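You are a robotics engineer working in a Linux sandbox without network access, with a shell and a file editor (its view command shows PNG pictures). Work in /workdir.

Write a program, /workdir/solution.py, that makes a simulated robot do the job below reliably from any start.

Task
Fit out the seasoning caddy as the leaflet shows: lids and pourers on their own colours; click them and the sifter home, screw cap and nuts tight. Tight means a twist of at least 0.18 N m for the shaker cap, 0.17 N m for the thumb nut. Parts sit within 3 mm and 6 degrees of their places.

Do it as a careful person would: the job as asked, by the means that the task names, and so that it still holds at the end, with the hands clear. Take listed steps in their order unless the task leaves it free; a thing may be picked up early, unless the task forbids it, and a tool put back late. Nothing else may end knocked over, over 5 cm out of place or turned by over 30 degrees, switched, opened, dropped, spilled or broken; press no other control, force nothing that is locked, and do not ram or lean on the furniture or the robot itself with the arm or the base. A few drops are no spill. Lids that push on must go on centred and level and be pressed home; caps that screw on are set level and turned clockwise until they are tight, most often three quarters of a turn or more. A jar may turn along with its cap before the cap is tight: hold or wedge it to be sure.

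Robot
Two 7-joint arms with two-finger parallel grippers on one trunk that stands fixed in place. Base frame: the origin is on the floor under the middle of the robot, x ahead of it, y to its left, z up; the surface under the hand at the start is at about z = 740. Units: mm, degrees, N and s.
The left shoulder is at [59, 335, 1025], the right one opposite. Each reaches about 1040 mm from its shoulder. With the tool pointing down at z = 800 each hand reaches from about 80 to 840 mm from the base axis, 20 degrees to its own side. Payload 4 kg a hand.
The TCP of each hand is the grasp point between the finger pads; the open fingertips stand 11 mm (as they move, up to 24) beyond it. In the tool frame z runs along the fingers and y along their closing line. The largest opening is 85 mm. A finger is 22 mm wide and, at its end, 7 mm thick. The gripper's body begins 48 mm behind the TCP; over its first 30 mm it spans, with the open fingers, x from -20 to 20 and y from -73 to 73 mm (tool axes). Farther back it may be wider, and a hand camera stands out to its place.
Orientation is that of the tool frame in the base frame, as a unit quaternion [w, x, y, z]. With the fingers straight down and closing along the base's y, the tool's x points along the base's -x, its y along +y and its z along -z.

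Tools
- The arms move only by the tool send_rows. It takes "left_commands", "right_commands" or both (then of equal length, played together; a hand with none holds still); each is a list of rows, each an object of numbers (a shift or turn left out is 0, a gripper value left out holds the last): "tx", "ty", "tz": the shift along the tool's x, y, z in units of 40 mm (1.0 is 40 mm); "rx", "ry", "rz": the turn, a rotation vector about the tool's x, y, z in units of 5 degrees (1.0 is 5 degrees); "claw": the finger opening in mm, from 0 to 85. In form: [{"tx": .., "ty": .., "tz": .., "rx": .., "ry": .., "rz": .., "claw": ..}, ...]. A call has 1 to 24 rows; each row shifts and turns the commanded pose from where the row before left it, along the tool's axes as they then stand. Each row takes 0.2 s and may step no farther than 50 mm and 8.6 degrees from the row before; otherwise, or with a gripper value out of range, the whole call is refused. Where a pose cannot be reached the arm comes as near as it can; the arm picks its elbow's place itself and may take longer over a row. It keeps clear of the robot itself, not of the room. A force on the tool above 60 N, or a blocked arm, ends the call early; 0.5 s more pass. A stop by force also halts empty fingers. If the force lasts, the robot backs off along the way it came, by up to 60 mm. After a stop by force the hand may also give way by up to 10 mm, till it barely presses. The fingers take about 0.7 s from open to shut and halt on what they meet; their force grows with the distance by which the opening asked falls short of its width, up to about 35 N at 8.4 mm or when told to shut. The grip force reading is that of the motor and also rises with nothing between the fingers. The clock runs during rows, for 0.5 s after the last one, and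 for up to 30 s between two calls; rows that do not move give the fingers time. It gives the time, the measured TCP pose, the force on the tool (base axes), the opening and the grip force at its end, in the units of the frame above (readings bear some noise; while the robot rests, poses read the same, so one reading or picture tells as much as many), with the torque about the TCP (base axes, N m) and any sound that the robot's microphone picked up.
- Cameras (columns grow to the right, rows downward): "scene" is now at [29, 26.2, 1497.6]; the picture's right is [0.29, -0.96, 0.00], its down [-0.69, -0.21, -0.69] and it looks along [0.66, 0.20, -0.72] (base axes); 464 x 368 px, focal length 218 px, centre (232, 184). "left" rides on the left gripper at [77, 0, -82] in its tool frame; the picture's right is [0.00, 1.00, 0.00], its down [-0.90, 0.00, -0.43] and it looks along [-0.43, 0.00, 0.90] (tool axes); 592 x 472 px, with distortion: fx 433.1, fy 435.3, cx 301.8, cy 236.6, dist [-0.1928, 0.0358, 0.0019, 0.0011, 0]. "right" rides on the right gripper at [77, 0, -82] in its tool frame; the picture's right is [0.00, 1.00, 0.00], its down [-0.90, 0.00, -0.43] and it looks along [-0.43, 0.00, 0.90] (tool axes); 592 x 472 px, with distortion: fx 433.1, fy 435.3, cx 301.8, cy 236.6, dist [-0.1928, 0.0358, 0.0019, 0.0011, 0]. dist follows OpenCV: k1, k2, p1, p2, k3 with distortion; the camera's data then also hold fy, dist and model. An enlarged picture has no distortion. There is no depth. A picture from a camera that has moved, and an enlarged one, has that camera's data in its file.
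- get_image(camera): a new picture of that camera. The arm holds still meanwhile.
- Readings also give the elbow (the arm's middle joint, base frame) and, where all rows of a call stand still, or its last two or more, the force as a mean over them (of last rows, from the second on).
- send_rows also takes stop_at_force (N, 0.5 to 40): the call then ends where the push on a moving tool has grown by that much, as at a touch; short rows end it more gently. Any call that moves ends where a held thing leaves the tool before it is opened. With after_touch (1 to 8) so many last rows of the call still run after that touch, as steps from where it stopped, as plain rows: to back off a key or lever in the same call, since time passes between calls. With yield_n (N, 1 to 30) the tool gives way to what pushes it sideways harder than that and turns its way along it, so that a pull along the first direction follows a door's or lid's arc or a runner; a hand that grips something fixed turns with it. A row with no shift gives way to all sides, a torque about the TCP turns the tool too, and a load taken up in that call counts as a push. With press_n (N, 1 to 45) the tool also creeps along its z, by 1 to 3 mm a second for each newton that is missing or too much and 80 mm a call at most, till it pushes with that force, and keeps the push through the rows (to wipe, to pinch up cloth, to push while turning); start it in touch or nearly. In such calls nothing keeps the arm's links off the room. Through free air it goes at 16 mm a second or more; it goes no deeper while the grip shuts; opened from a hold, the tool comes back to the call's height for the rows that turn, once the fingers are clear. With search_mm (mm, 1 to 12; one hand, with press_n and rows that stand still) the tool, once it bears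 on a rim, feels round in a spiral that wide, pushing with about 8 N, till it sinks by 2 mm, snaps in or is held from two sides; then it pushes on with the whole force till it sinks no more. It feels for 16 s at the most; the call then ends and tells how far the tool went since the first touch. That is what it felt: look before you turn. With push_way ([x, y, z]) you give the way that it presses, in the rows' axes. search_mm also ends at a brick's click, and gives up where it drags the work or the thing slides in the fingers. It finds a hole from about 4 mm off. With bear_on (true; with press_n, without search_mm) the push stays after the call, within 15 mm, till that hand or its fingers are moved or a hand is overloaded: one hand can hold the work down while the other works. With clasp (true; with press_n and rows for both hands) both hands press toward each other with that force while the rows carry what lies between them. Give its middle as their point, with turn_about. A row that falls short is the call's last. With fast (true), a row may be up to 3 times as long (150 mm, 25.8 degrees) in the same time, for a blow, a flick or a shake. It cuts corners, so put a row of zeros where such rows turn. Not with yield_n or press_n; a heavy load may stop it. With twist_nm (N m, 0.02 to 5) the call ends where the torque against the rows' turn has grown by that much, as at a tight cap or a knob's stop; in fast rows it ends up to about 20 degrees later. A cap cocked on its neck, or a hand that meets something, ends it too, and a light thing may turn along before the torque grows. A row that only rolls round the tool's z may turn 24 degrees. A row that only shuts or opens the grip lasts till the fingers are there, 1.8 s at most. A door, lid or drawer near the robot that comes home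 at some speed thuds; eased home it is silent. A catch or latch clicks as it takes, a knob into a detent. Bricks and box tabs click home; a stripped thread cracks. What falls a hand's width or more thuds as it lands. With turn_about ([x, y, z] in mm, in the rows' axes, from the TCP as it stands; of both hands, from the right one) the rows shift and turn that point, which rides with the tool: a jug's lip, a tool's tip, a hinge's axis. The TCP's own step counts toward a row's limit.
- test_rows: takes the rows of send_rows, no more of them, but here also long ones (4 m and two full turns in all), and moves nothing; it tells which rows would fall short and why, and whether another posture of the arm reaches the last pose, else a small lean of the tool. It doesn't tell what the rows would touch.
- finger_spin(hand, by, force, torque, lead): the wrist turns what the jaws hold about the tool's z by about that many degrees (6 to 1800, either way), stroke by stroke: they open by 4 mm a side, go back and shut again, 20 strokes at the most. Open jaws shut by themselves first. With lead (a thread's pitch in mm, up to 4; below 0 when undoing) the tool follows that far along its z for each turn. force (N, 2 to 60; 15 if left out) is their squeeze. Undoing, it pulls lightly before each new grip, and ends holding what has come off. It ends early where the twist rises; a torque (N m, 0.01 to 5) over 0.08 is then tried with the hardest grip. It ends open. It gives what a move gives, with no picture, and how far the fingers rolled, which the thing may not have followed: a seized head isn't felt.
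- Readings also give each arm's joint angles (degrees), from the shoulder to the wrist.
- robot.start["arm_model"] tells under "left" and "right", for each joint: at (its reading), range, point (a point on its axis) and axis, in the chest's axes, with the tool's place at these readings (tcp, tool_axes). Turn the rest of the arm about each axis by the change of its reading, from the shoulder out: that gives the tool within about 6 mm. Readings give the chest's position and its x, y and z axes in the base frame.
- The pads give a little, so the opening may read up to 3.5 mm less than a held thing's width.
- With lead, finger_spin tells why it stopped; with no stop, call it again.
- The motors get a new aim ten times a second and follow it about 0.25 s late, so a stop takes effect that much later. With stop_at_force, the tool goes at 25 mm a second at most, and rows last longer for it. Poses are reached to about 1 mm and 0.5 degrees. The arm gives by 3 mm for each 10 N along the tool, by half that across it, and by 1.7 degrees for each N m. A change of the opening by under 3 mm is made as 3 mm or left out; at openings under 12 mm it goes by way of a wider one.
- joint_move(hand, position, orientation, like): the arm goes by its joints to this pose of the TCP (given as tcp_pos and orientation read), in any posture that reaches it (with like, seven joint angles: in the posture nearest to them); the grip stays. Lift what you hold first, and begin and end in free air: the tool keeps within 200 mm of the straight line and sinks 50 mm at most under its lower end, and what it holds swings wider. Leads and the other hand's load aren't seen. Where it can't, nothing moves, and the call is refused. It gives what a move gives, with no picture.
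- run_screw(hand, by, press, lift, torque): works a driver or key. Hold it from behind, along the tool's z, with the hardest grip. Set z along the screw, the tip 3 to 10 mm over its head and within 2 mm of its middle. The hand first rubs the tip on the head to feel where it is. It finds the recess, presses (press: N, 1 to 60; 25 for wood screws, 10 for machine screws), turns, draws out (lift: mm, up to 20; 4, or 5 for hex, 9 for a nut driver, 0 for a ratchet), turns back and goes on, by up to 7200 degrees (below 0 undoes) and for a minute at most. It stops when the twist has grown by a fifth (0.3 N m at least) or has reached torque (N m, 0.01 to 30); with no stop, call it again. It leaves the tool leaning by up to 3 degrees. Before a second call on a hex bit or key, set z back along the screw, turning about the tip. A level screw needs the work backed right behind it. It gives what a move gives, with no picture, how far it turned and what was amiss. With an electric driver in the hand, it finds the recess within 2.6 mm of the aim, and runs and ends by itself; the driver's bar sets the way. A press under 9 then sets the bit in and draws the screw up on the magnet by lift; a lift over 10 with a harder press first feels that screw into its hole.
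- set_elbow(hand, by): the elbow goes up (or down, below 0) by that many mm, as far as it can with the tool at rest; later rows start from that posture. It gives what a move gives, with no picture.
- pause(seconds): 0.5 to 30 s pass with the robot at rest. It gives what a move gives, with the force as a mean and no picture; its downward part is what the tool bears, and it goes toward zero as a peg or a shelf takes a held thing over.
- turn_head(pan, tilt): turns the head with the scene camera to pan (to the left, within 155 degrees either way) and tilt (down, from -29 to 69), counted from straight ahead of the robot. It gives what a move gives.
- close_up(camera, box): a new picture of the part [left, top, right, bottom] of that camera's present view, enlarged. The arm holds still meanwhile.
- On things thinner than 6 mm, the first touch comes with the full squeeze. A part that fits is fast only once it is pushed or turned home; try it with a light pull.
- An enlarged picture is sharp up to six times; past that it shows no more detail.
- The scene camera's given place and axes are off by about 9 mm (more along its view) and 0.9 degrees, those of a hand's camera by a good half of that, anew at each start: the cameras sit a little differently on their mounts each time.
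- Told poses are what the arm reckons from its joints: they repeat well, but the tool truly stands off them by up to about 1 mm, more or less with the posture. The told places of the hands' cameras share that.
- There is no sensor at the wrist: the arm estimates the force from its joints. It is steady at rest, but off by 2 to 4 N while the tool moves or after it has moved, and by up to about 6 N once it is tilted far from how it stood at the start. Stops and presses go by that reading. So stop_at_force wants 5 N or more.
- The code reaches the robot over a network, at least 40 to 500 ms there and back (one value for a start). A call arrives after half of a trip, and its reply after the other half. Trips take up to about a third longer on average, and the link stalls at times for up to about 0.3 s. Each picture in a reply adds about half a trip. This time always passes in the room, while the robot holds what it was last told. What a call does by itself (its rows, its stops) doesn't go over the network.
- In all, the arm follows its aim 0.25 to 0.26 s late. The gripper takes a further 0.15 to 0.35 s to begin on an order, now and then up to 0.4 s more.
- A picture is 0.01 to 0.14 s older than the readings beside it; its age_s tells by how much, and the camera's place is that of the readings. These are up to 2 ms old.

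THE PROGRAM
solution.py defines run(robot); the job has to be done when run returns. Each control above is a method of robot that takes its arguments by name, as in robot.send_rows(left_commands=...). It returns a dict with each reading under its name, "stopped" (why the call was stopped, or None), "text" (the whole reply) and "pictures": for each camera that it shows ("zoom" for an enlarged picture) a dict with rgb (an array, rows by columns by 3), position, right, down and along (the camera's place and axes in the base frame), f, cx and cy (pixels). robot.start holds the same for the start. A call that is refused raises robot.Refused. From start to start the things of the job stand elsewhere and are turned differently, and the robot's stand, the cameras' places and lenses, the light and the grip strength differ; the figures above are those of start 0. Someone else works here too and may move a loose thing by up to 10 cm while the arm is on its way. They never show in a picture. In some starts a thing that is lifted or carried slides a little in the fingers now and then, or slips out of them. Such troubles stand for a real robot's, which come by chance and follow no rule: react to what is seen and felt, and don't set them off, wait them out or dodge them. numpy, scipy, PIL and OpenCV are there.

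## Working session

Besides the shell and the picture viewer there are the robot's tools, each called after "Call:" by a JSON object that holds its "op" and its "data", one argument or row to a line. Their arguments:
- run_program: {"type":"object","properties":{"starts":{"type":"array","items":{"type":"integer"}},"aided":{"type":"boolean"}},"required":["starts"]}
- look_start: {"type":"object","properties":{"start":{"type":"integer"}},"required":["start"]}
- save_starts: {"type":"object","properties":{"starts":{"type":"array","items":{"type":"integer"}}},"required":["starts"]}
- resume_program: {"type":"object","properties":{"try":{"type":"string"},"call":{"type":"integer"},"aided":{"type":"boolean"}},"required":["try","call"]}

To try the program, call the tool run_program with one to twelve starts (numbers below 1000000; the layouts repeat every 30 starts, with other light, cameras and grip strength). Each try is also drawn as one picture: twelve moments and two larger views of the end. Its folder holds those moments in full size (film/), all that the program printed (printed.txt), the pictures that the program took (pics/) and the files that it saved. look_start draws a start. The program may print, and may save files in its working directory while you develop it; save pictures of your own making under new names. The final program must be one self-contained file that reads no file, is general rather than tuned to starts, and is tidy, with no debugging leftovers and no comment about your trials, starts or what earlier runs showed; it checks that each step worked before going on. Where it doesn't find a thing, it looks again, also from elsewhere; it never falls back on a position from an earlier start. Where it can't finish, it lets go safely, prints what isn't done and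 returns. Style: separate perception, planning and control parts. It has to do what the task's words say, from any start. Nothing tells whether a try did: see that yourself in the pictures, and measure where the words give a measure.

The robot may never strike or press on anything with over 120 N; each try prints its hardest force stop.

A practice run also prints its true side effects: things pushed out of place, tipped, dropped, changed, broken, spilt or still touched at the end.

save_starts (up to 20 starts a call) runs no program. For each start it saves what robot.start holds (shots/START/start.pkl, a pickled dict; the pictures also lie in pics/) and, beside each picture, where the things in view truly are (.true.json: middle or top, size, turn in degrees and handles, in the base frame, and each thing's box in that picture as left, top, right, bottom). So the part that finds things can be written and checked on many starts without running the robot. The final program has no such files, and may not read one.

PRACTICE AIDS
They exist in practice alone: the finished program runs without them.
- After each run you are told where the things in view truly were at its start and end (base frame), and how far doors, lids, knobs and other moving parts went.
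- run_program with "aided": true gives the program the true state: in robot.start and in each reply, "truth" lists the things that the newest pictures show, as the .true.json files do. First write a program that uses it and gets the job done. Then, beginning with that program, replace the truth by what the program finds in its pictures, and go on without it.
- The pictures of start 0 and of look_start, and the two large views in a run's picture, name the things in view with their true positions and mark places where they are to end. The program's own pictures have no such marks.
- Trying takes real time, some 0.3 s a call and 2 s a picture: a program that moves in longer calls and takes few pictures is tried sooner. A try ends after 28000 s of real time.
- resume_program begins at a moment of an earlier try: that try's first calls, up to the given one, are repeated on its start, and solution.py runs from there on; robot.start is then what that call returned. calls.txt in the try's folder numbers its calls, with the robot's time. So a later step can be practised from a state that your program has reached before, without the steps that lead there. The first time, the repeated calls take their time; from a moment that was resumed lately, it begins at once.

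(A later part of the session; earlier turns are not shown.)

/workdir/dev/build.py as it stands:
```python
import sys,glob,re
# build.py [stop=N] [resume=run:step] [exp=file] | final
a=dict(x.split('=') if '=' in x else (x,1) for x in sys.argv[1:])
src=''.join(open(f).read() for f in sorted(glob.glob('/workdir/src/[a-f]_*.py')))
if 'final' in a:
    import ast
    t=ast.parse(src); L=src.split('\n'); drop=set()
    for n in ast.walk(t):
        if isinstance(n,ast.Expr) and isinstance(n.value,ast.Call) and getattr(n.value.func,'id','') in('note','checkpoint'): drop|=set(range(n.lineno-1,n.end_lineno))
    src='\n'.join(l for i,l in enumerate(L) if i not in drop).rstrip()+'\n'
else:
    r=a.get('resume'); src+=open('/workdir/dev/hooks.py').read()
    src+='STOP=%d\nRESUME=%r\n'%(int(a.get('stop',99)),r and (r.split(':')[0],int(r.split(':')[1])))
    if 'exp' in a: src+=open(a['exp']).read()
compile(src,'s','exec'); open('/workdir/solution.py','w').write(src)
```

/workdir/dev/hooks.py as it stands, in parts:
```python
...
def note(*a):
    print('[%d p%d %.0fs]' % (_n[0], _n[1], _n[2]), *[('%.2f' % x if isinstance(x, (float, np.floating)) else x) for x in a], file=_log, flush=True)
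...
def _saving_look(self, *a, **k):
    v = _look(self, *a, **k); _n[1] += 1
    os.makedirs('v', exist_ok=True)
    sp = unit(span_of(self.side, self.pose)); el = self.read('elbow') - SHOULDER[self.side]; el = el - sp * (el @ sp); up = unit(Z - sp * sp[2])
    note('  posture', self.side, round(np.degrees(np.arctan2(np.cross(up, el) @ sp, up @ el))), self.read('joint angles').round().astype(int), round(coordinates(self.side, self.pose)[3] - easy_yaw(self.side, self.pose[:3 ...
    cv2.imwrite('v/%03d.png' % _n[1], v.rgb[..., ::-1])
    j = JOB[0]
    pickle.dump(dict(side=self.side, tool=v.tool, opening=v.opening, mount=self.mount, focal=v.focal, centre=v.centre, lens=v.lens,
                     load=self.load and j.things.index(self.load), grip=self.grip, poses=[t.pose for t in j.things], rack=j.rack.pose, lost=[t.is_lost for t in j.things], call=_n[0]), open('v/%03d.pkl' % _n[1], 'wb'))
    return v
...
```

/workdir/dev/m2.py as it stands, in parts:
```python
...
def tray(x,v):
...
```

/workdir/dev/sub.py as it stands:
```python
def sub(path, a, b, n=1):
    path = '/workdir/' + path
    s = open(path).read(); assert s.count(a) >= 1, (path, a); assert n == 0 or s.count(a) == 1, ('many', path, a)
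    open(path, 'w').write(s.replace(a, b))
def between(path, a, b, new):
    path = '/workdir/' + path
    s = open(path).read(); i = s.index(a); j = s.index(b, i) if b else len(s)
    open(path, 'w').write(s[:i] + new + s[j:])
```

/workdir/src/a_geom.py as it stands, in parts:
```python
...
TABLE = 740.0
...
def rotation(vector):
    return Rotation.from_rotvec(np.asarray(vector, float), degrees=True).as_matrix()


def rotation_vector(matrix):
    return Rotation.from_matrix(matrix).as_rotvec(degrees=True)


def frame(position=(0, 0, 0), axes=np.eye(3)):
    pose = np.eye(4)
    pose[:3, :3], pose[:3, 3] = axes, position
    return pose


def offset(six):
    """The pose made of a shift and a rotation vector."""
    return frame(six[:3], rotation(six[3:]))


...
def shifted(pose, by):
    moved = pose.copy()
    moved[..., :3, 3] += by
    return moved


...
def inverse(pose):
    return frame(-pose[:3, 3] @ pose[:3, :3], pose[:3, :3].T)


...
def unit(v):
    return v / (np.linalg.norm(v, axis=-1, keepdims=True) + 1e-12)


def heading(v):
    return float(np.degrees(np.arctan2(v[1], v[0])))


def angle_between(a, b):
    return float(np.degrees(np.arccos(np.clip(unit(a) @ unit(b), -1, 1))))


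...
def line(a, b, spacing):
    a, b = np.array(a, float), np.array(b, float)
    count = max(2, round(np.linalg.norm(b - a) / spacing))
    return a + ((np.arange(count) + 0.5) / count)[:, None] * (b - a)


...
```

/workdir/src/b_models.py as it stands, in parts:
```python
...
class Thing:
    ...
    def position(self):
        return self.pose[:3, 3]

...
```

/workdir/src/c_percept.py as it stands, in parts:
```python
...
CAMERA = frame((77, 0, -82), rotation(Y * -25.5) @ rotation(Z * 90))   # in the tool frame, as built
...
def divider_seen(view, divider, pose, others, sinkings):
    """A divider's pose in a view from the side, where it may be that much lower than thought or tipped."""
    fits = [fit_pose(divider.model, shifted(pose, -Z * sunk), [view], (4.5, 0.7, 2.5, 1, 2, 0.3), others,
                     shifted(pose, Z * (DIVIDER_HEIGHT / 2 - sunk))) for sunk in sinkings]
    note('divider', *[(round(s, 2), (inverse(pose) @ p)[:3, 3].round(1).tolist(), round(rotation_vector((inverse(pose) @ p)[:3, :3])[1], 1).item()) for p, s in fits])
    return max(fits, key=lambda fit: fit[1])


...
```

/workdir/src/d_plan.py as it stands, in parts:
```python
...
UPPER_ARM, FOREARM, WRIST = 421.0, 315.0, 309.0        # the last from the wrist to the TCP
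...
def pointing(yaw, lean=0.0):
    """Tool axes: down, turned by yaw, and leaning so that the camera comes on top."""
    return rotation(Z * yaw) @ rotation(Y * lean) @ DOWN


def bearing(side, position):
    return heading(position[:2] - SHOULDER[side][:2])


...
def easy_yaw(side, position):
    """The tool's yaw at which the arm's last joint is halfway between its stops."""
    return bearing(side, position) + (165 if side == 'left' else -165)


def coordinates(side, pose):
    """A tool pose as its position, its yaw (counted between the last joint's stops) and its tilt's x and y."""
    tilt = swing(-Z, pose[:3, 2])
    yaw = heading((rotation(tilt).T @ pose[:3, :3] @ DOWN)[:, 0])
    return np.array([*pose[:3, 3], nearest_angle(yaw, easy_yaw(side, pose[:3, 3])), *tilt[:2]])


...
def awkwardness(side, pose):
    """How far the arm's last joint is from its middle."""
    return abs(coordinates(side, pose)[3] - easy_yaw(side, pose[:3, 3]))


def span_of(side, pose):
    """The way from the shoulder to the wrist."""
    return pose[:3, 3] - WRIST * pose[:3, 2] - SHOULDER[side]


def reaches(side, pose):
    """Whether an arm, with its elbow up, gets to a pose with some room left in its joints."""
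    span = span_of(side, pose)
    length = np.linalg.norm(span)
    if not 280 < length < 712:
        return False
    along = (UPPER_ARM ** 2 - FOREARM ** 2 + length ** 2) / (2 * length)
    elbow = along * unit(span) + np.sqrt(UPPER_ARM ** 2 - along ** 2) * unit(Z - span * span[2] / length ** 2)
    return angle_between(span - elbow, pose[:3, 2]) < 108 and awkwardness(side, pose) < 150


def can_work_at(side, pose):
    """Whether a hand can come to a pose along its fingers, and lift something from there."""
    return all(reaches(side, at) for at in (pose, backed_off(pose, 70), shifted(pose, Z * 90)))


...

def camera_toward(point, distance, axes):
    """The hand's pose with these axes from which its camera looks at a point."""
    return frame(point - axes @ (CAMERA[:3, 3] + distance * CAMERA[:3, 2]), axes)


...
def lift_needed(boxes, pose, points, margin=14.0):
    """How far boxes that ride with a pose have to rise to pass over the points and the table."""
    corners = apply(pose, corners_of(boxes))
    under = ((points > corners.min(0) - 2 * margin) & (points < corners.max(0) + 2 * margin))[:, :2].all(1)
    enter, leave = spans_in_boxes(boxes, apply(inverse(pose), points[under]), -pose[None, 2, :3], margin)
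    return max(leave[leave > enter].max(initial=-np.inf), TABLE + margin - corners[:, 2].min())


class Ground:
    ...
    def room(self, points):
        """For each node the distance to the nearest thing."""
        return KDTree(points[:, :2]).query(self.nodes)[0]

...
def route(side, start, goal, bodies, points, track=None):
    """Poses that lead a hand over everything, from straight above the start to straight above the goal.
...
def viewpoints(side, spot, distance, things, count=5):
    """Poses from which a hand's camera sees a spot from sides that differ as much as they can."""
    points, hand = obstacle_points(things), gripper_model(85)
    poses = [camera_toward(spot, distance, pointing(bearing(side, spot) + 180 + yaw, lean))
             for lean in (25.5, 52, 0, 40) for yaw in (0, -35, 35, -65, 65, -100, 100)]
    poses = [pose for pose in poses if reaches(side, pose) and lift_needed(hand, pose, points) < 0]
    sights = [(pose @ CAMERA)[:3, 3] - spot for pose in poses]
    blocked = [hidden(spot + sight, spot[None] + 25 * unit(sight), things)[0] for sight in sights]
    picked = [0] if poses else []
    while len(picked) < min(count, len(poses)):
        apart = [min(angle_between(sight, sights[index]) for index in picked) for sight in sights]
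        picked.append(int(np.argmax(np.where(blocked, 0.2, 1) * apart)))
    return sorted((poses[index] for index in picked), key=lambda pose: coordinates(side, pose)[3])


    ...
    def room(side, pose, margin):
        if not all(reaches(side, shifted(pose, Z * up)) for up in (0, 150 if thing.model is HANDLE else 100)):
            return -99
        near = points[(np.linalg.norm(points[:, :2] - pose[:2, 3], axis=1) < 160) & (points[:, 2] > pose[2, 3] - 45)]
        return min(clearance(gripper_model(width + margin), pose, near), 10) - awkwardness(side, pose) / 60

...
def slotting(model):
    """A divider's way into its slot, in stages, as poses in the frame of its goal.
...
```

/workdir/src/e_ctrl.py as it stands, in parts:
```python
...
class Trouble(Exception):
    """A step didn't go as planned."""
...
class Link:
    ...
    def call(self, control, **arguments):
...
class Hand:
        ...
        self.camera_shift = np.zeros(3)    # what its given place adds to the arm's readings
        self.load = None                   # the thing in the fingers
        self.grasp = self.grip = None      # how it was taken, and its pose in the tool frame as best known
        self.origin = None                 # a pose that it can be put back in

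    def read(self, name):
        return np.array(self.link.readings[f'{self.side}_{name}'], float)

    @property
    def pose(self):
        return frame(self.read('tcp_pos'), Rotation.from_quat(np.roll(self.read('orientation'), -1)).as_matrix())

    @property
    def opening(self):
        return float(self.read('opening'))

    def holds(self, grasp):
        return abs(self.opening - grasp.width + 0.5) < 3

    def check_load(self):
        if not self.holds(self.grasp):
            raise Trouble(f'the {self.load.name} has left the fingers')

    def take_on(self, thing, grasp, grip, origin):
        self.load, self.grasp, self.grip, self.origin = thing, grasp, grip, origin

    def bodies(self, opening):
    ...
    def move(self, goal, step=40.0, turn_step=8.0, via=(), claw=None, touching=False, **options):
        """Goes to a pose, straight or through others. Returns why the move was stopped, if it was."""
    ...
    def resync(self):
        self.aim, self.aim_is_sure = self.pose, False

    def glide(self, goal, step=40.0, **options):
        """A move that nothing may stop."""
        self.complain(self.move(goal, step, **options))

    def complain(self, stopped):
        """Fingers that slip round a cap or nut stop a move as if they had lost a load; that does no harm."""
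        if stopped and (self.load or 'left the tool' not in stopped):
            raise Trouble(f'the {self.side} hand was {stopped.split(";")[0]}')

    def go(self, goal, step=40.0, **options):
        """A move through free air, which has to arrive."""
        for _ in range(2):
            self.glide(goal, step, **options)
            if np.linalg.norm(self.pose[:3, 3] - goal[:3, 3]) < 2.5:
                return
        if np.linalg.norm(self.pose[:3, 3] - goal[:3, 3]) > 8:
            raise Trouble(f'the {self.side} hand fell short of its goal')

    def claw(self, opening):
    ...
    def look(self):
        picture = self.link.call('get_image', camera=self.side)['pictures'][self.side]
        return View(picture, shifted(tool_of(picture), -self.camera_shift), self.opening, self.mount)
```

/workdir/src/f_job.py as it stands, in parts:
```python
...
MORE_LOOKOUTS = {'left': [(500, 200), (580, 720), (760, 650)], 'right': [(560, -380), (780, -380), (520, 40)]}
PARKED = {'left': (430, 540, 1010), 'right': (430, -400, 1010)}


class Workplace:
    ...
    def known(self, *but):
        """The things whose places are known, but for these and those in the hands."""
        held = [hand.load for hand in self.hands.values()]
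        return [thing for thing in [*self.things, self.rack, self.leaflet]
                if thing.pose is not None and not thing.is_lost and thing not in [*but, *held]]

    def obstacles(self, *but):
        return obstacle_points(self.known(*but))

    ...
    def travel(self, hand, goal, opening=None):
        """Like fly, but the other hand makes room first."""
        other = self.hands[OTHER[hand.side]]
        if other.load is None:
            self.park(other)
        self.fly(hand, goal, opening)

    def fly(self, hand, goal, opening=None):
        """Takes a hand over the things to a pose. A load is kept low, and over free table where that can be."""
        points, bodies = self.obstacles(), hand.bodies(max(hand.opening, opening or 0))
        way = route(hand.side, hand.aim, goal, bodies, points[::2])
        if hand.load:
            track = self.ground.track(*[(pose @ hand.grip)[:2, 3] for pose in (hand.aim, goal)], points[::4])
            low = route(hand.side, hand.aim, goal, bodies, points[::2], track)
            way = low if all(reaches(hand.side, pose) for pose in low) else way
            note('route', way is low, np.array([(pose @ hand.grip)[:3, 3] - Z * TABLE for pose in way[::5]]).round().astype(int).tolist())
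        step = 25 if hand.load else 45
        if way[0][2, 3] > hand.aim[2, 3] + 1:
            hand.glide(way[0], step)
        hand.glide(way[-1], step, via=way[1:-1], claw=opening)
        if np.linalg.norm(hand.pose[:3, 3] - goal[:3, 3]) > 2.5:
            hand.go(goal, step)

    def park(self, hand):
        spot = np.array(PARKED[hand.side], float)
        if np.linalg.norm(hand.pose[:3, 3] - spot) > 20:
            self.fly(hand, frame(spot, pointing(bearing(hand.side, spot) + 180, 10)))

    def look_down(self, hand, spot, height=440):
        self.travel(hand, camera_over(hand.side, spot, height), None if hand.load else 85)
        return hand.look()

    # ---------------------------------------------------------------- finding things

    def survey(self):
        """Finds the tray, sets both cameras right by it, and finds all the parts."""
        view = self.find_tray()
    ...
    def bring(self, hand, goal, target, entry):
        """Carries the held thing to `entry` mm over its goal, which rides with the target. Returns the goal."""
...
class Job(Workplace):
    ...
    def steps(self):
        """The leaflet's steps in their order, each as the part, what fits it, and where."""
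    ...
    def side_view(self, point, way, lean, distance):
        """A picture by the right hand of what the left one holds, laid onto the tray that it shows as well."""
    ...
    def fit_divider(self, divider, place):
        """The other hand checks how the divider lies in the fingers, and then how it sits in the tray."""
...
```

```bash
cd /workdir; cat > tmp/e.py <<'E'
exec(open('/workdir/dev/sub.py').read())
between('src/d_plan.py','def reaches(','def can_work_at(','''def forearm(span):
    """The way from the elbow to the wrist, with the elbow up."""
    length = np.linalg.norm(span)
    along = min((UPPER_ARM ** 2 - FOREARM ** 2 + length ** 2) / (2 * length), UPPER_ARM)
    return span - along * unit(span) - np.sqrt(UPPER_ARM ** 2 - along ** 2) * unit(Z - span * span[2] / length ** 2)


def wrist_pitch(side, pose):
    """How far the tool is bent down from the forearm's line. Near zero the wrist may flip over."""
    span = span_of(side, pose)
    outward = unit(span * (1, 1, 0))
    return np.subtract(*(heading((-way[2], way @ outward)) for way in (forearm(span), pose[:3, 2])))


def reaches(side, pose):
    """Whether an arm gets to a pose with some room left in its joints."""
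    span = span_of(side, pose)
    return (280 < np.linalg.norm(span) < 712 and angle_between(forearm(span), pose[:3, 2]) < 108
            and awkwardness(side, pose) < 150)


''')
sub('src/d_plan.py','''    poses = [pose for pose in poses if reaches(side, pose) and lift_needed(hand, pose, points) < 0]
''','''    poses = [pose for pose in poses
             if reaches(side, pose) and wrist_pitch(side, pose) > 12 and lift_needed(hand, pose, points) < 0]
''')
sub('src/e_ctrl.py','''    def holds(self, grasp):''','''    @property
    def is_flipped(self):
        """Whether the wrist has flipped over, which leaves its joints little room."""
        return self.read('joint angles')[5] < 0 and wrist_pitch(self.side, self.pose) > 20

    def is_at(self, pose, within):
        """Whether the hand is so many mm, and half as many degrees, from a pose at most."""
        miss = inverse(pose) @ self.pose
        return max(np.linalg.norm(miss[:3, 3]), 2 * np.linalg.norm(rotation_vector(miss[:3, :3]))) < within

    def holds(self, grasp):''')
sub('src/e_ctrl.py','''            if np.linalg.norm(self.pose[:3, 3] - goal[:3, 3]) < 2.5:
                return
        if np.linalg.norm(self.pose[:3, 3] - goal[:3, 3]) > 8:
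            raise Trouble(f'the {self.side} hand fell short of its goal')
''','''            if self.is_at(goal, 2.5):
                return
        if not self.is_at(goal, 8):
            raise Trouble(f'the {self.side} hand fell short of its goal')

    def unfold(self, goal):
        """Rises clear of the things, and swings to a pose with the arm in its usual posture."""
        self.move(shifted(self.aim, Z * max(goal[2, 3] - self.aim[2, 3], 0)), 25)
        turn = np.roll(Rotation.from_matrix(goal[:3, :3]).as_quat(), 1)
        reply = self.link.call('joint_move', hand=self.side, position=goal[:3, 3].tolist(), orientation=turn.tolist(),
                               like=[0, 10, 0, 100, 0, 50, 0])
        self.resync()
        self.complain(reply['stopped'])
''')
between('src/f_job.py','    def fly(','    def look_down(','''    def fly(self, hand, goal, opening=None):
        """Takes a hand over the things to a pose; an arm that gets into a tangle starts afresh."""
        step = 25 if hand.load else 45
        for _ in range(2):
            way = self.way_to(hand, goal, opening)
            if way[0][2, 3] > hand.aim[2, 3] + 1:
                hand.glide(way[0], step)
            hand.glide(way[-1], step, via=way[1:-1], claw=opening)
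            if hand.is_at(goal, 12) and (hand.load or not hand.is_flipped):
                return hand.is_at(goal, 2.5) or hand.go(goal, step)
            note('UNFOLD', hand.read('joint angles'))
            hand.unfold(parking(hand.side))
        raise Trouble(f'the {hand.side} hand fell short of its goal')

    def way_to(self, hand, goal, opening):
        """A load is kept low, and over free table where that can be."""
        points, bodies = self.obstacles(), hand.bodies(max(hand.opening, opening or 0))
        if hand.load:
            track = self.ground.track(*[(pose @ hand.grip)[:2, 3] for pose in (hand.aim, goal)], points[::4])
            way = route(hand.side, hand.aim, goal, bodies, points[::2], track)
            if all(reaches(hand.side, pose) for pose in way):
                return way
        return route(hand.side, hand.aim, goal, bodies, points[::2])

    def park(self, hand):
        if not hand.is_at(parking(hand.side), 20):
            self.fly(hand, parking(hand.side))

''')
sub('src/f_job.py',"PARKED = {'left': (430, 540, 1010), 'right': (430, -400, 1010)}\n","")
sub('src/d_plan.py','''def camera_toward(''','''def parking(side):
    spot = np.array([430.0, 540.0 if side == 'left' else -400.0, TABLE + 270])
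    return frame(spot, pointing(bearing(side, spot) + 180, 10))


def camera_toward(''')
sub('dev/hooks.py',"round(coordinates(self.side, self.pose)[3] - easy_yaw(self.side, self.pose[:3, 3])))","round(coordinates(self.side, self.pose)[3] - easy_yaw(self.side, self.pose[:3, 3])), round(wrist_pitch(self.side, self.pose)))")
E
python3 tmp/e.py; grep -n "def heading" -A3 src/a_geom.py
cat > tmp/p.py <<'E'
exec(open('/workdir/dev/lib.py').read())
for side,spots in (('left',[(450,200),(580,200),(750,400),(450,600),(850,550),(600,-50),(850,0)]),('right',[(450,-100),(450,-250),(600,-150),(800,-100),(900,-150),(700,-300)])):
  for s in spots:
    for dist in (290,370):
        sp=np.array([*s,760.]); P=viewpoints(side,sp,dist,[])
        si=[unit((p@CAMERA)[:3,3]-sp) for p in P]
        print(side,s,dist,len(P),[(round(heading(v)),round(angle_between(v,Z))) for v in si], round(max(angle_between(a,b) for a in si for b in si)) if P else 0)
E
python3 tmp/p.py
```

```text
70:def heading(v):
71-    return float(np.degrees(np.arctan2(v[1], v[0])))
72-
73-
left (450, 200) 290 5 [(-84, 26), (96, 27), (-19, 26), (-90, 0), (-134, 27)] 52
left (450, 200) 370 5 [(-84, 26), (96, 27), (-19, 26), (0, 0), (-164, 27)] 52
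left (580, 200) 290 5 [(100, 27), (-15, 26), (0, 0), (-130, 27), (50, 26)] 52
left (580, 200) 370 5 [(-50, 26), (130, 27), (0, 0), (-160, 27), (20, 26)] 52
left (750, 400) 290 5 [(120, 27), (150, 15), (0, 0), (-140, 15), (-110, 27)] 48
left (750, 400) 370 5 [(120, 15), (150, 27), (-175, 15), (0, 0), (-140, 27)] 32
left (450, 600) 290 5 [(-31, 26), (149, 27), (0, 0), (34, 26), (-81, 27)] 52
left (450, 600) 370 5 [(-31, 26), (149, 27), (0, 0), (34, 26), (-111, 27)] 52
left (850, 550) 290 5 [(160, 15), (160, 27), (-165, 15), (0, 0), (-130, 27)] 30
left (850, 550) 370 5 [(160, 15), (160, 27), (-165, 15), (0, 0), (-130, 27)] 30
left (600, -50) 290 5 [(80, 27), (110, 15), (-90, 0), (180, 15), (-150, 27)] 48
left (600, -50) 370 5 [(80, 15), (110, 27), (0, 0), (145, 15), (180, 27)] 32
left (850, 0) 290 5 [(122, 15), (122, 27), (157, 15), (-168, 27), (-168, 15)] 30
left (850, 0) 370 5 [(122, 15), (122, 27), (157, 15), (-168, 27), (-168, 15)] 30
right (450, -100) 290 5 [(146, 27), (-4, 26), (90, 0), (66, 26), (-84, 27)] 50
right (450, -100) 370 5 [(-34, 26), (146, 27), (0, 0), (31, 26), (-114, 27)] 52
right (450, -250) 290 5 [(127, 27), (-23, 26), (27, 0), (47, 26), (-103, 27)] 50
right (450, -250) 370 5 [(-53, 26), (127, 27), (90, 0), (12, 26), (-103, 27)] 52
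right (600, -150) 290 5 [(134, 27), (-16, 26), (0, 0), (54, 26), (-96, 27)] 50
right (600, -150) 370 5 [(-16, 26), (164, 27), (0, 0), (-126, 27), (54, 26)] 52
right (800, -100) 290 5 [(133, 27), (163, 15), (0, 0), (-127, 15), (-97, 27)] 48
right (800, -100) 370 5 [(163, 15), (163, 27), (-162, 15), (0, 0), (-127, 27)] 30
right (900, -150) 290 5 [(157, 15), (157, 27), (-168, 15), (-133, 27), (-133, 15)] 30
right (900, -150) 370 5 [(157, 15), (157, 27), (-168, 15), (-133, 27), (-133, 15)] 30
right (700, -300) 290 5 [(-62, 26), (118, 27), (0, 0), (-112, 27), (68, 26)] 52
right (700, -300) 370 5 [(-97, 26), (148, 27), (0, 0), (-142, 27), (103, 26)] 50
```

```bash
cd /workdir; cat > dev/x13.py <<'E'
def trial(job, hand, divider, goal, six, sway):
    goal = job.bring(hand, goal, job.tray, 64)
    seen, support = divider_seen(job.side_view(goal[:3, 3] + Z * 45, 45, 70, 300), divider, hand.pose @ hand.grip, job.known(), (0,))
    slide = inverse(divider.pose) @ seen
    hand.grip = hand.grip @ frame(slide[:3, 3] * (1, 0, 1), rotation(rotation_vector(slide[:3, :3]) * Y))
    res = 'ok'; out = []
    for k, way in enumerate(slotting(divider.model)[:5]):
        way = [offset(six) @ p for p in (way if sway else way[-1:])]
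        tools = [goal @ pose @ inverse(hand.grip) for pose in way]
        stopped = hand.move(tools[-1], 1.5, 0.4, via=tools[:-1], touching=True, stop_at_force=12)
        at = (inverse(goal) @ hand.pose @ hand.grip)[:3, 3]; out.append((at - way[-1][:3, 3]).round(1))
        if at[2] > max(way[-1][2, 3] + 2.5, 6) or stopped: res = 'FAIL%d' % k; break
    hand.resync(); hand.move(shifted(hand.aim, Z * (70 - at[2])), 4)
    note('TRIAL', divider.name[:5], 'sway' if sway else 'plain', six[[0, 1, 5]], res, *out[1:4])
    return goal
def EXPERIMENT(job, robot):
    r = np.random.default_rng(int(job.tray.position[0] * 100))
    for divider, step, place in job.steps()[:2]:
        hand, goal = job.take(divider, job.tray.pose @ place, ['left'], (0, 10, 20))
        local = inverse(job.tray.pose) @ goal
        for k in range(3):
            six = np.array([r.uniform(-0.8, 0.8), r.choice([-1, 1]), 0, 0, 0, r.choice([-0.4, 0.4])]) * (k > 0) * (1 + 0.5 * (k == 2))
            for sway in (0, 1): trial(job, hand, divider, job.tray.pose @ local, six, sway)
        take = job.take; job.take = lambda *a: (hand, job.tray.pose @ local)
        try: job.fit_divider(divider, place)
        finally: job.take = take
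    h = job.left; sp = np.array([750., 400, 760])
    for yaw, lean in ((-100, 52), (-35, 52), (0, 52), (35, 52), (65, 52)):
        job.travel(h, camera_toward(sp, 340, pointing(bearing('left', sp) + 180 + yaw, lean)), 85); h.look()
    job.travel(h, frame((672, 429, 873), pointing(156))); h.look()
    job.travel(h, frame((607, 194, 900), pointing(93))); h.look()
E
python3 dev/build.py exp=dev/x13.py
```

```text
(no output)
```

Call:
{"op": "run_program", "data": {
  "starts": [3,12,14,16],
  "aided": true
}}

```text
start 3: the program ran to its end; ended at 101 s after 48 calls; force stops 0; side effects: none; picture: runs/037_start3/film.png
truly, at the start (base frame, mm): caddy tray middle [578.0, 203.0, 764.0], turned -96.0 degrees; long divider middle [571.0, 441.0, 767.0], turned -23.0 degrees; short divider middle [588.0, 479.0, 767.0], turned -23.0 degrees; short divider middle [604.0, 518.0, 767.0], turned -23.0 degrees; salt pot middle [704.0, -239.0, 772.0], turned -92.0 degrees; sugar pot middle [662.0, -44.0, 772.0], turned -90.0 degrees; pepper pot middle [716.0, -149.0, 772.0], turned -88.0 degrees; soy cruet middle [828.0, -124.0, 785.0], turned -90.0 degrees; vinegar cruet middle [767.0, -17.0, 785.0], turned -86.0 degrees; chilli shaker middle [787.0, -255.0, 780.0], turned -122.0 degrees; carrying handle middle [759.0, 220.0, 801.0], turned -94.0 degrees; pot lid middle [576.0, -120.0, 753.0], turned -77.0 degrees; pot lid middle [620.0, -249.0, 753.0], turned -69.0 degrees; pot lid middle [581.0, -34.0, 753.0], turned -91.0 degrees; pourer middle [447.0, -50.0, 755.0], turned -93.0 degrees; pourer middle [509.0, -113.0, 755.0], turned -114.0 degrees
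truly, at the end (base frame, mm): caddy tray middle [578.0, 203.0, 764.0], turned -96.0 degrees; long divider middle [571.0, 441.0, 767.0], turned -23.0 degrees; short divider middle [588.0, 479.0, 767.0], turned -23.0 degrees; short divider middle [604.0, 518.0, 767.0], turned -23.0 degrees; salt pot middle [704.0, -239.0, 772.0], turned -92.0 degrees; sugar pot middle [662.0, -44.0, 772.0], turned -90.0 degrees; pepper pot middle [716.0, -149.0, 772.0], turned -88.0 degrees; soy cruet middle [828.0, -124.0, 785.0], turned -90.0 degrees; vinegar cruet middle [767.0, -17.0, 785.0], turned -86.0 degrees; chilli shaker middle [787.0, -255.0, 780.0], turned -122.0 degrees; carrying handle middle [759.0, 220.0, 801.0], turned -94.0 degrees; pot lid middle [576.0, -120.0, 753.0], turned -77.0 degrees; pot lid middle [620.0, -249.0, 753.0], turned -69.0 degrees; pot lid middle [581.0, -34.0, 753.0], turned -91.0 degrees; pourer middle [447.0, -50.0, 755.0], turned -93.0 degrees; pourer middle [509.0, -113.0, 755.0], turned -114.0 degrees
<run_path>.Trouble: the left hand fell short of its goal

start 12: the program ran to its end; ended at 101 s after 48 calls; force stops 0; side effects: none; picture: runs/037_start12/film.png
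truly, at the start (base frame, mm): caddy tray middle [607.0, 194.0, 764.0], turned -87.0 degrees; long divider middle [669.0, 431.0, 767.0], turned -23.0 degrees; short divider middle [685.0, 469.0, 767.0], turned -23.0 degrees; short divider middle [702.0, 508.0, 767.0], turned -23.0 degrees; salt pot middle [686.0, -228.0, 772.0], turned -99.0 degrees; sugar pot middle [691.0, -36.0, 772.0], turned -80.0 degrees; pepper pot middle [723.0, -151.0, 772.0], turned -88.0 degrees; soy cruet middle [801.0, -131.0, 785.0], turned -102.0 degrees; vinegar cruet middle [805.0, -49.0, 785.0], turned -90.0 degrees; chilli shaker middle [897.0, -106.0, 780.0], turned -119.0 degrees; carrying handle middle [749.0, 181.0, 801.0], turned -85.0 degrees; pot lid middle [623.0, -123.0, 753.0], turned -106.0 degrees; pot lid middle [593.0, -230.0, 753.0], turned -116.0 degrees; pot lid middle [602.0, -29.0, 753.0], turned -93.0 degrees; pourer middle [463.0, -23.0, 755.0], turned -106.0 degrees; pourer middle [533.0, -124.0, 755.0], turned -68.0 degrees
truly, at the end (base frame, mm): caddy tray middle [607.0, 194.0, 764.0], turned -87.0 degrees; long divider middle [669.0, 431.0, 767.0], turned -23.0 degrees; short divider middle [685.0, 469.0, 767.0], turned -23.0 degrees; short divider middle [702.0, 508.0, 767.0], turned -23.0 degrees; salt pot middle [686.0, -228.0, 772.0], turned -99.0 degrees; sugar pot middle [691.0, -36.0, 772.0], turned -80.0 degrees; pepper pot middle [723.0, -151.0, 772.0], turned -88.0 degrees; soy cruet middle [801.0, -131.0, 785.0], turned -102.0 degrees; vinegar cruet middle [805.0, -49.0, 785.0], turned -90.0 degrees; chilli shaker middle [897.0, -106.0, 780.0], turned -119.0 degrees; carrying handle middle [749.0, 181.0, 801.0], turned -85.0 degrees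; pot lid middle [623.0, -123.0, 753.0], turned -106.0 degrees; pot lid middle [593.0, -230.0, 753.0], turned -116.0 degrees; pot lid middle [602.0, -29.0, 753.0], turned -93.0 degrees; pourer middle [533.0, -124.0, 755.0], turned -68.0 degrees; sifter middle [485.0, -208.0, 746.0], turned -100.0 degrees
<run_path>.Trouble: the left hand fell short of its goal

start 14: the program ran to its end; ended at 110 s after 48 calls; force stops 0; side effects: none; picture: runs/037_start14/film.png
truly, at the start (base frame, mm): caddy tray middle [566.0, 204.0, 764.0], turned -106.0 degrees; long divider middle [625.0, 426.0, 767.0], turned 3.0 degrees; short divider middle [622.0, 468.0, 767.0], turned 3.0 degrees; short divider middle [620.0, 510.0, 767.0], turned 3.0 degrees; salt pot middle [675.0, -227.0, 772.0], turned -111.0 degrees; sugar pot middle [680.0, -30.0, 772.0], turned -90.0 degrees; pepper pot middle [713.0, -134.0, 772.0], turned -100.0 degrees; soy cruet middle [830.0, -133.0, 785.0], turned -87.0 degrees; vinegar cruet middle [772.0, -12.0, 785.0], turned -69.0 degrees; chilli shaker middle [786.0, -254.0, 780.0], turned -91.0 degrees; carrying handle middle [777.0, 245.0, 801.0], turned -93.0 degrees; pot lid middle [578.0, -130.0, 753.0], turned -101.0 degrees; pot lid middle [571.0, -259.0, 753.0], turned -102.0 degrees; pot lid middle [604.0, -29.0, 753.0], turned -83.0 degrees; pourer middle [453.0, -33.0, 755.0], turned -123.0 degrees; pourer middle [464.0, -128.0, 755.0], turned -59.0 degrees
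truly, at the end (base frame, mm): caddy tray middle [566.0, 204.0, 764.0], turned -106.0 degrees; long divider middle [625.0, 426.0, 767.0], turned 3.0 degrees; short divider middle [622.0, 468.0, 767.0], turned 3.0 degrees; short divider middle [620.0, 510.0, 767.0], turned 3.0 degrees; salt pot middle [675.0, -227.0, 772.0], turned -111.0 degrees; sugar pot middle [680.0, -30.0, 772.0], turned -90.0 degrees; pepper pot middle [713.0, -134.0, 772.0], turned -100.0 degrees; soy cruet middle [830.0, -133.0, 785.0], turned -87.0 degrees; vinegar cruet middle [772.0, -12.0, 785.0], turned -69.0 degrees; chilli shaker middle [786.0, -254.0, 780.0], turned -91.0 degrees; carrying handle middle [777.0, 245.0, 801.0], turned -93.0 degrees; pot lid middle [578.0, -130.0, 753.0], turned -101.0 degrees; pot lid middle [571.0, -259.0, 753.0], turned -102.0 degrees; pot lid middle [604.0, -29.0, 753.0], turned -83.0 degrees; pourer middle [453.0, -33.0, 755.0], turned -123.0 degrees; pourer middle [464.0, -128.0, 755.0], turned -59.0 degrees
<run_path>.Trouble: the left hand fell short of its goal

start 16: the program ran to its end; ended at 103 s after 47 calls; force stops 0; side effects: none; picture: runs/037_start16/film.png
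truly, at the start (base frame, mm): caddy tray middle [569.0, 223.0, 764.0], turned -87.0 degrees; long divider middle [683.0, 441.0, 767.0], turned -3.0 degrees; short divider middle [685.0, 483.0, 767.0], turned -3.0 degrees; short divider middle [687.0, 525.0, 767.0], turned -3.0 degrees; salt pot middle [758.0, -149.0, 772.0], turned -86.0 degrees; sugar pot middle [700.0, -40.0, 772.0], turned -95.0 degrees; pepper pot middle [663.0, -162.0, 772.0], turned -92.0 degrees; soy cruet middle [847.0, -99.0, 785.0], turned -90.0 degrees; vinegar cruet middle [782.0, -7.0, 785.0], turned -92.0 degrees; chilli shaker middle [810.0, -231.0, 780.0], turned -99.0 degrees; carrying handle middle [747.0, 202.0, 801.0], turned -78.0 degrees; pot lid middle [587.0, -109.0, 753.0], turned -89.0 degrees; pot lid middle [682.0, -252.0, 753.0], turned -61.0 degrees; pot lid middle [610.0, -3.0, 753.0], turned -77.0 degrees; pourer middle [454.0, -45.0, 755.0], turned -73.0 degrees; pourer middle [543.0, -32.0, 755.0], turned -104.0 degrees
truly, at the end (base frame, mm): caddy tray middle [569.0, 223.0, 764.0], turned -87.0 degrees; long divider middle [683.0, 441.0, 767.0], turned -3.0 degrees; short divider middle [685.0, 483.0, 767.0], turned -3.0 degrees; short divider middle [687.0, 525.0, 767.0], turned -3.0 degrees; salt pot middle [758.0, -149.0, 772.0], turned -86.0 degrees; sugar pot middle [700.0, -40.0, 772.0], turned -95.0 degrees; pepper pot middle [663.0, -162.0, 772.0], turned -92.0 degrees; soy cruet middle [847.0, -99.0, 785.0], turned -90.0 degrees; vinegar cruet middle [782.0, -7.0, 785.0], turned -92.0 degrees; chilli shaker middle [810.0, -231.0, 780.0], turned -99.0 degrees; carrying handle middle [747.0, 202.0, 801.0], turned -78.0 degrees; pot lid middle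 [587.0, -109.0, 753.0], turned -89.0 degrees; pot lid middle [682.0, -252.0, 753.0], turned -61.0 degrees; pot lid middle [610.0, -3.0, 753.0], turned -77.0 degrees; pourer middle [454.0, -45.0, 755.0], turned -73.0 degrees; sifter middle [470.0, -156.0, 746.0], turned -118.0 degrees
<run_path>.Trouble: the left hand fell short of its goal
```

```bash
cd /workdir; for s in 3 12 14 16; do echo "== $s"; grep "TRIAL\|UNFOLD\|joint_move\|Error\|Trouble" runs/037_start$s/log.txt | sed 's/^\[\([0-9]*\) p\([0-9]*\) [0-9]*s\]/\1/; s/  */ /g' | cut -c1-130; done; grep posture runs/037_start12/log.txt | tail -7
```

```text
== 3
43 UNFOLD [-13.3 36.5 -1.7 84.4 1.3 58.8 34.6]
46 UNFOLD [-11.3 36.5 1.9 84.3 -1.7 58.9 37. ]
 raise Trouble(f'the {hand.side} hand fell short of its goal')
<run_path>.Trouble: the left hand fell short of its goal
== 12
43 UNFOLD [-9.7 49.7 -0.5 59.2 0.5 71.2 32.6]
46 UNFOLD [-8.6 49.7 2.2 59.3 -2.1 71.3 33.9]
 raise Trouble(f'the {hand.side} hand fell short of its goal')
<run_path>.Trouble: the left hand fell short of its goal
== 14
43 UNFOLD [-11.5 43.3 -2.8 72. 1.9 64.9 5.2]
46 UNFOLD [-6.4 43. 7. 72.3 -5.8 64.9 10.5]
 raise Trouble(f'the {hand.side} hand fell short of its goal')
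<run_path>.Trouble: the left hand fell short of its goal
== 16
42 UNFOLD [-8.5 52. 4.4 54.2 -3.5 74. 15.5]
45 UNFOLD [-7.7 51.8 6.2 54.9 -4.9 73.6 16.3]
 raise Trouble(f'the {hand.side} hand fell short of its goal')
<run_path>.Trouble: the left hand fell short of its goal
[24 p9 43s]   posture left 4 [-10  28   8  69  -6  57   4] 15 56
[29 p10 53s]   posture right 44 [ 35  50 -55  56  52  84 110] 122 73
[31 p11 57s]   posture right 39 [  8  53 -49  74  26  36  24] 17 33
[33 p12 60s]   posture right 2 [ 41  17  -2 112  20   0 -20] -15 1
[35 p13 62s]   posture right -21 [ 74  44  31  88   7  20 -44] -43 19
[38 p14 66s]   posture right -4 [18 39  8 51 -7 65  4] -15 65
[40 p15 68s]   posture right 0 [25  9  4 97 -2 48  2] -15 48
```

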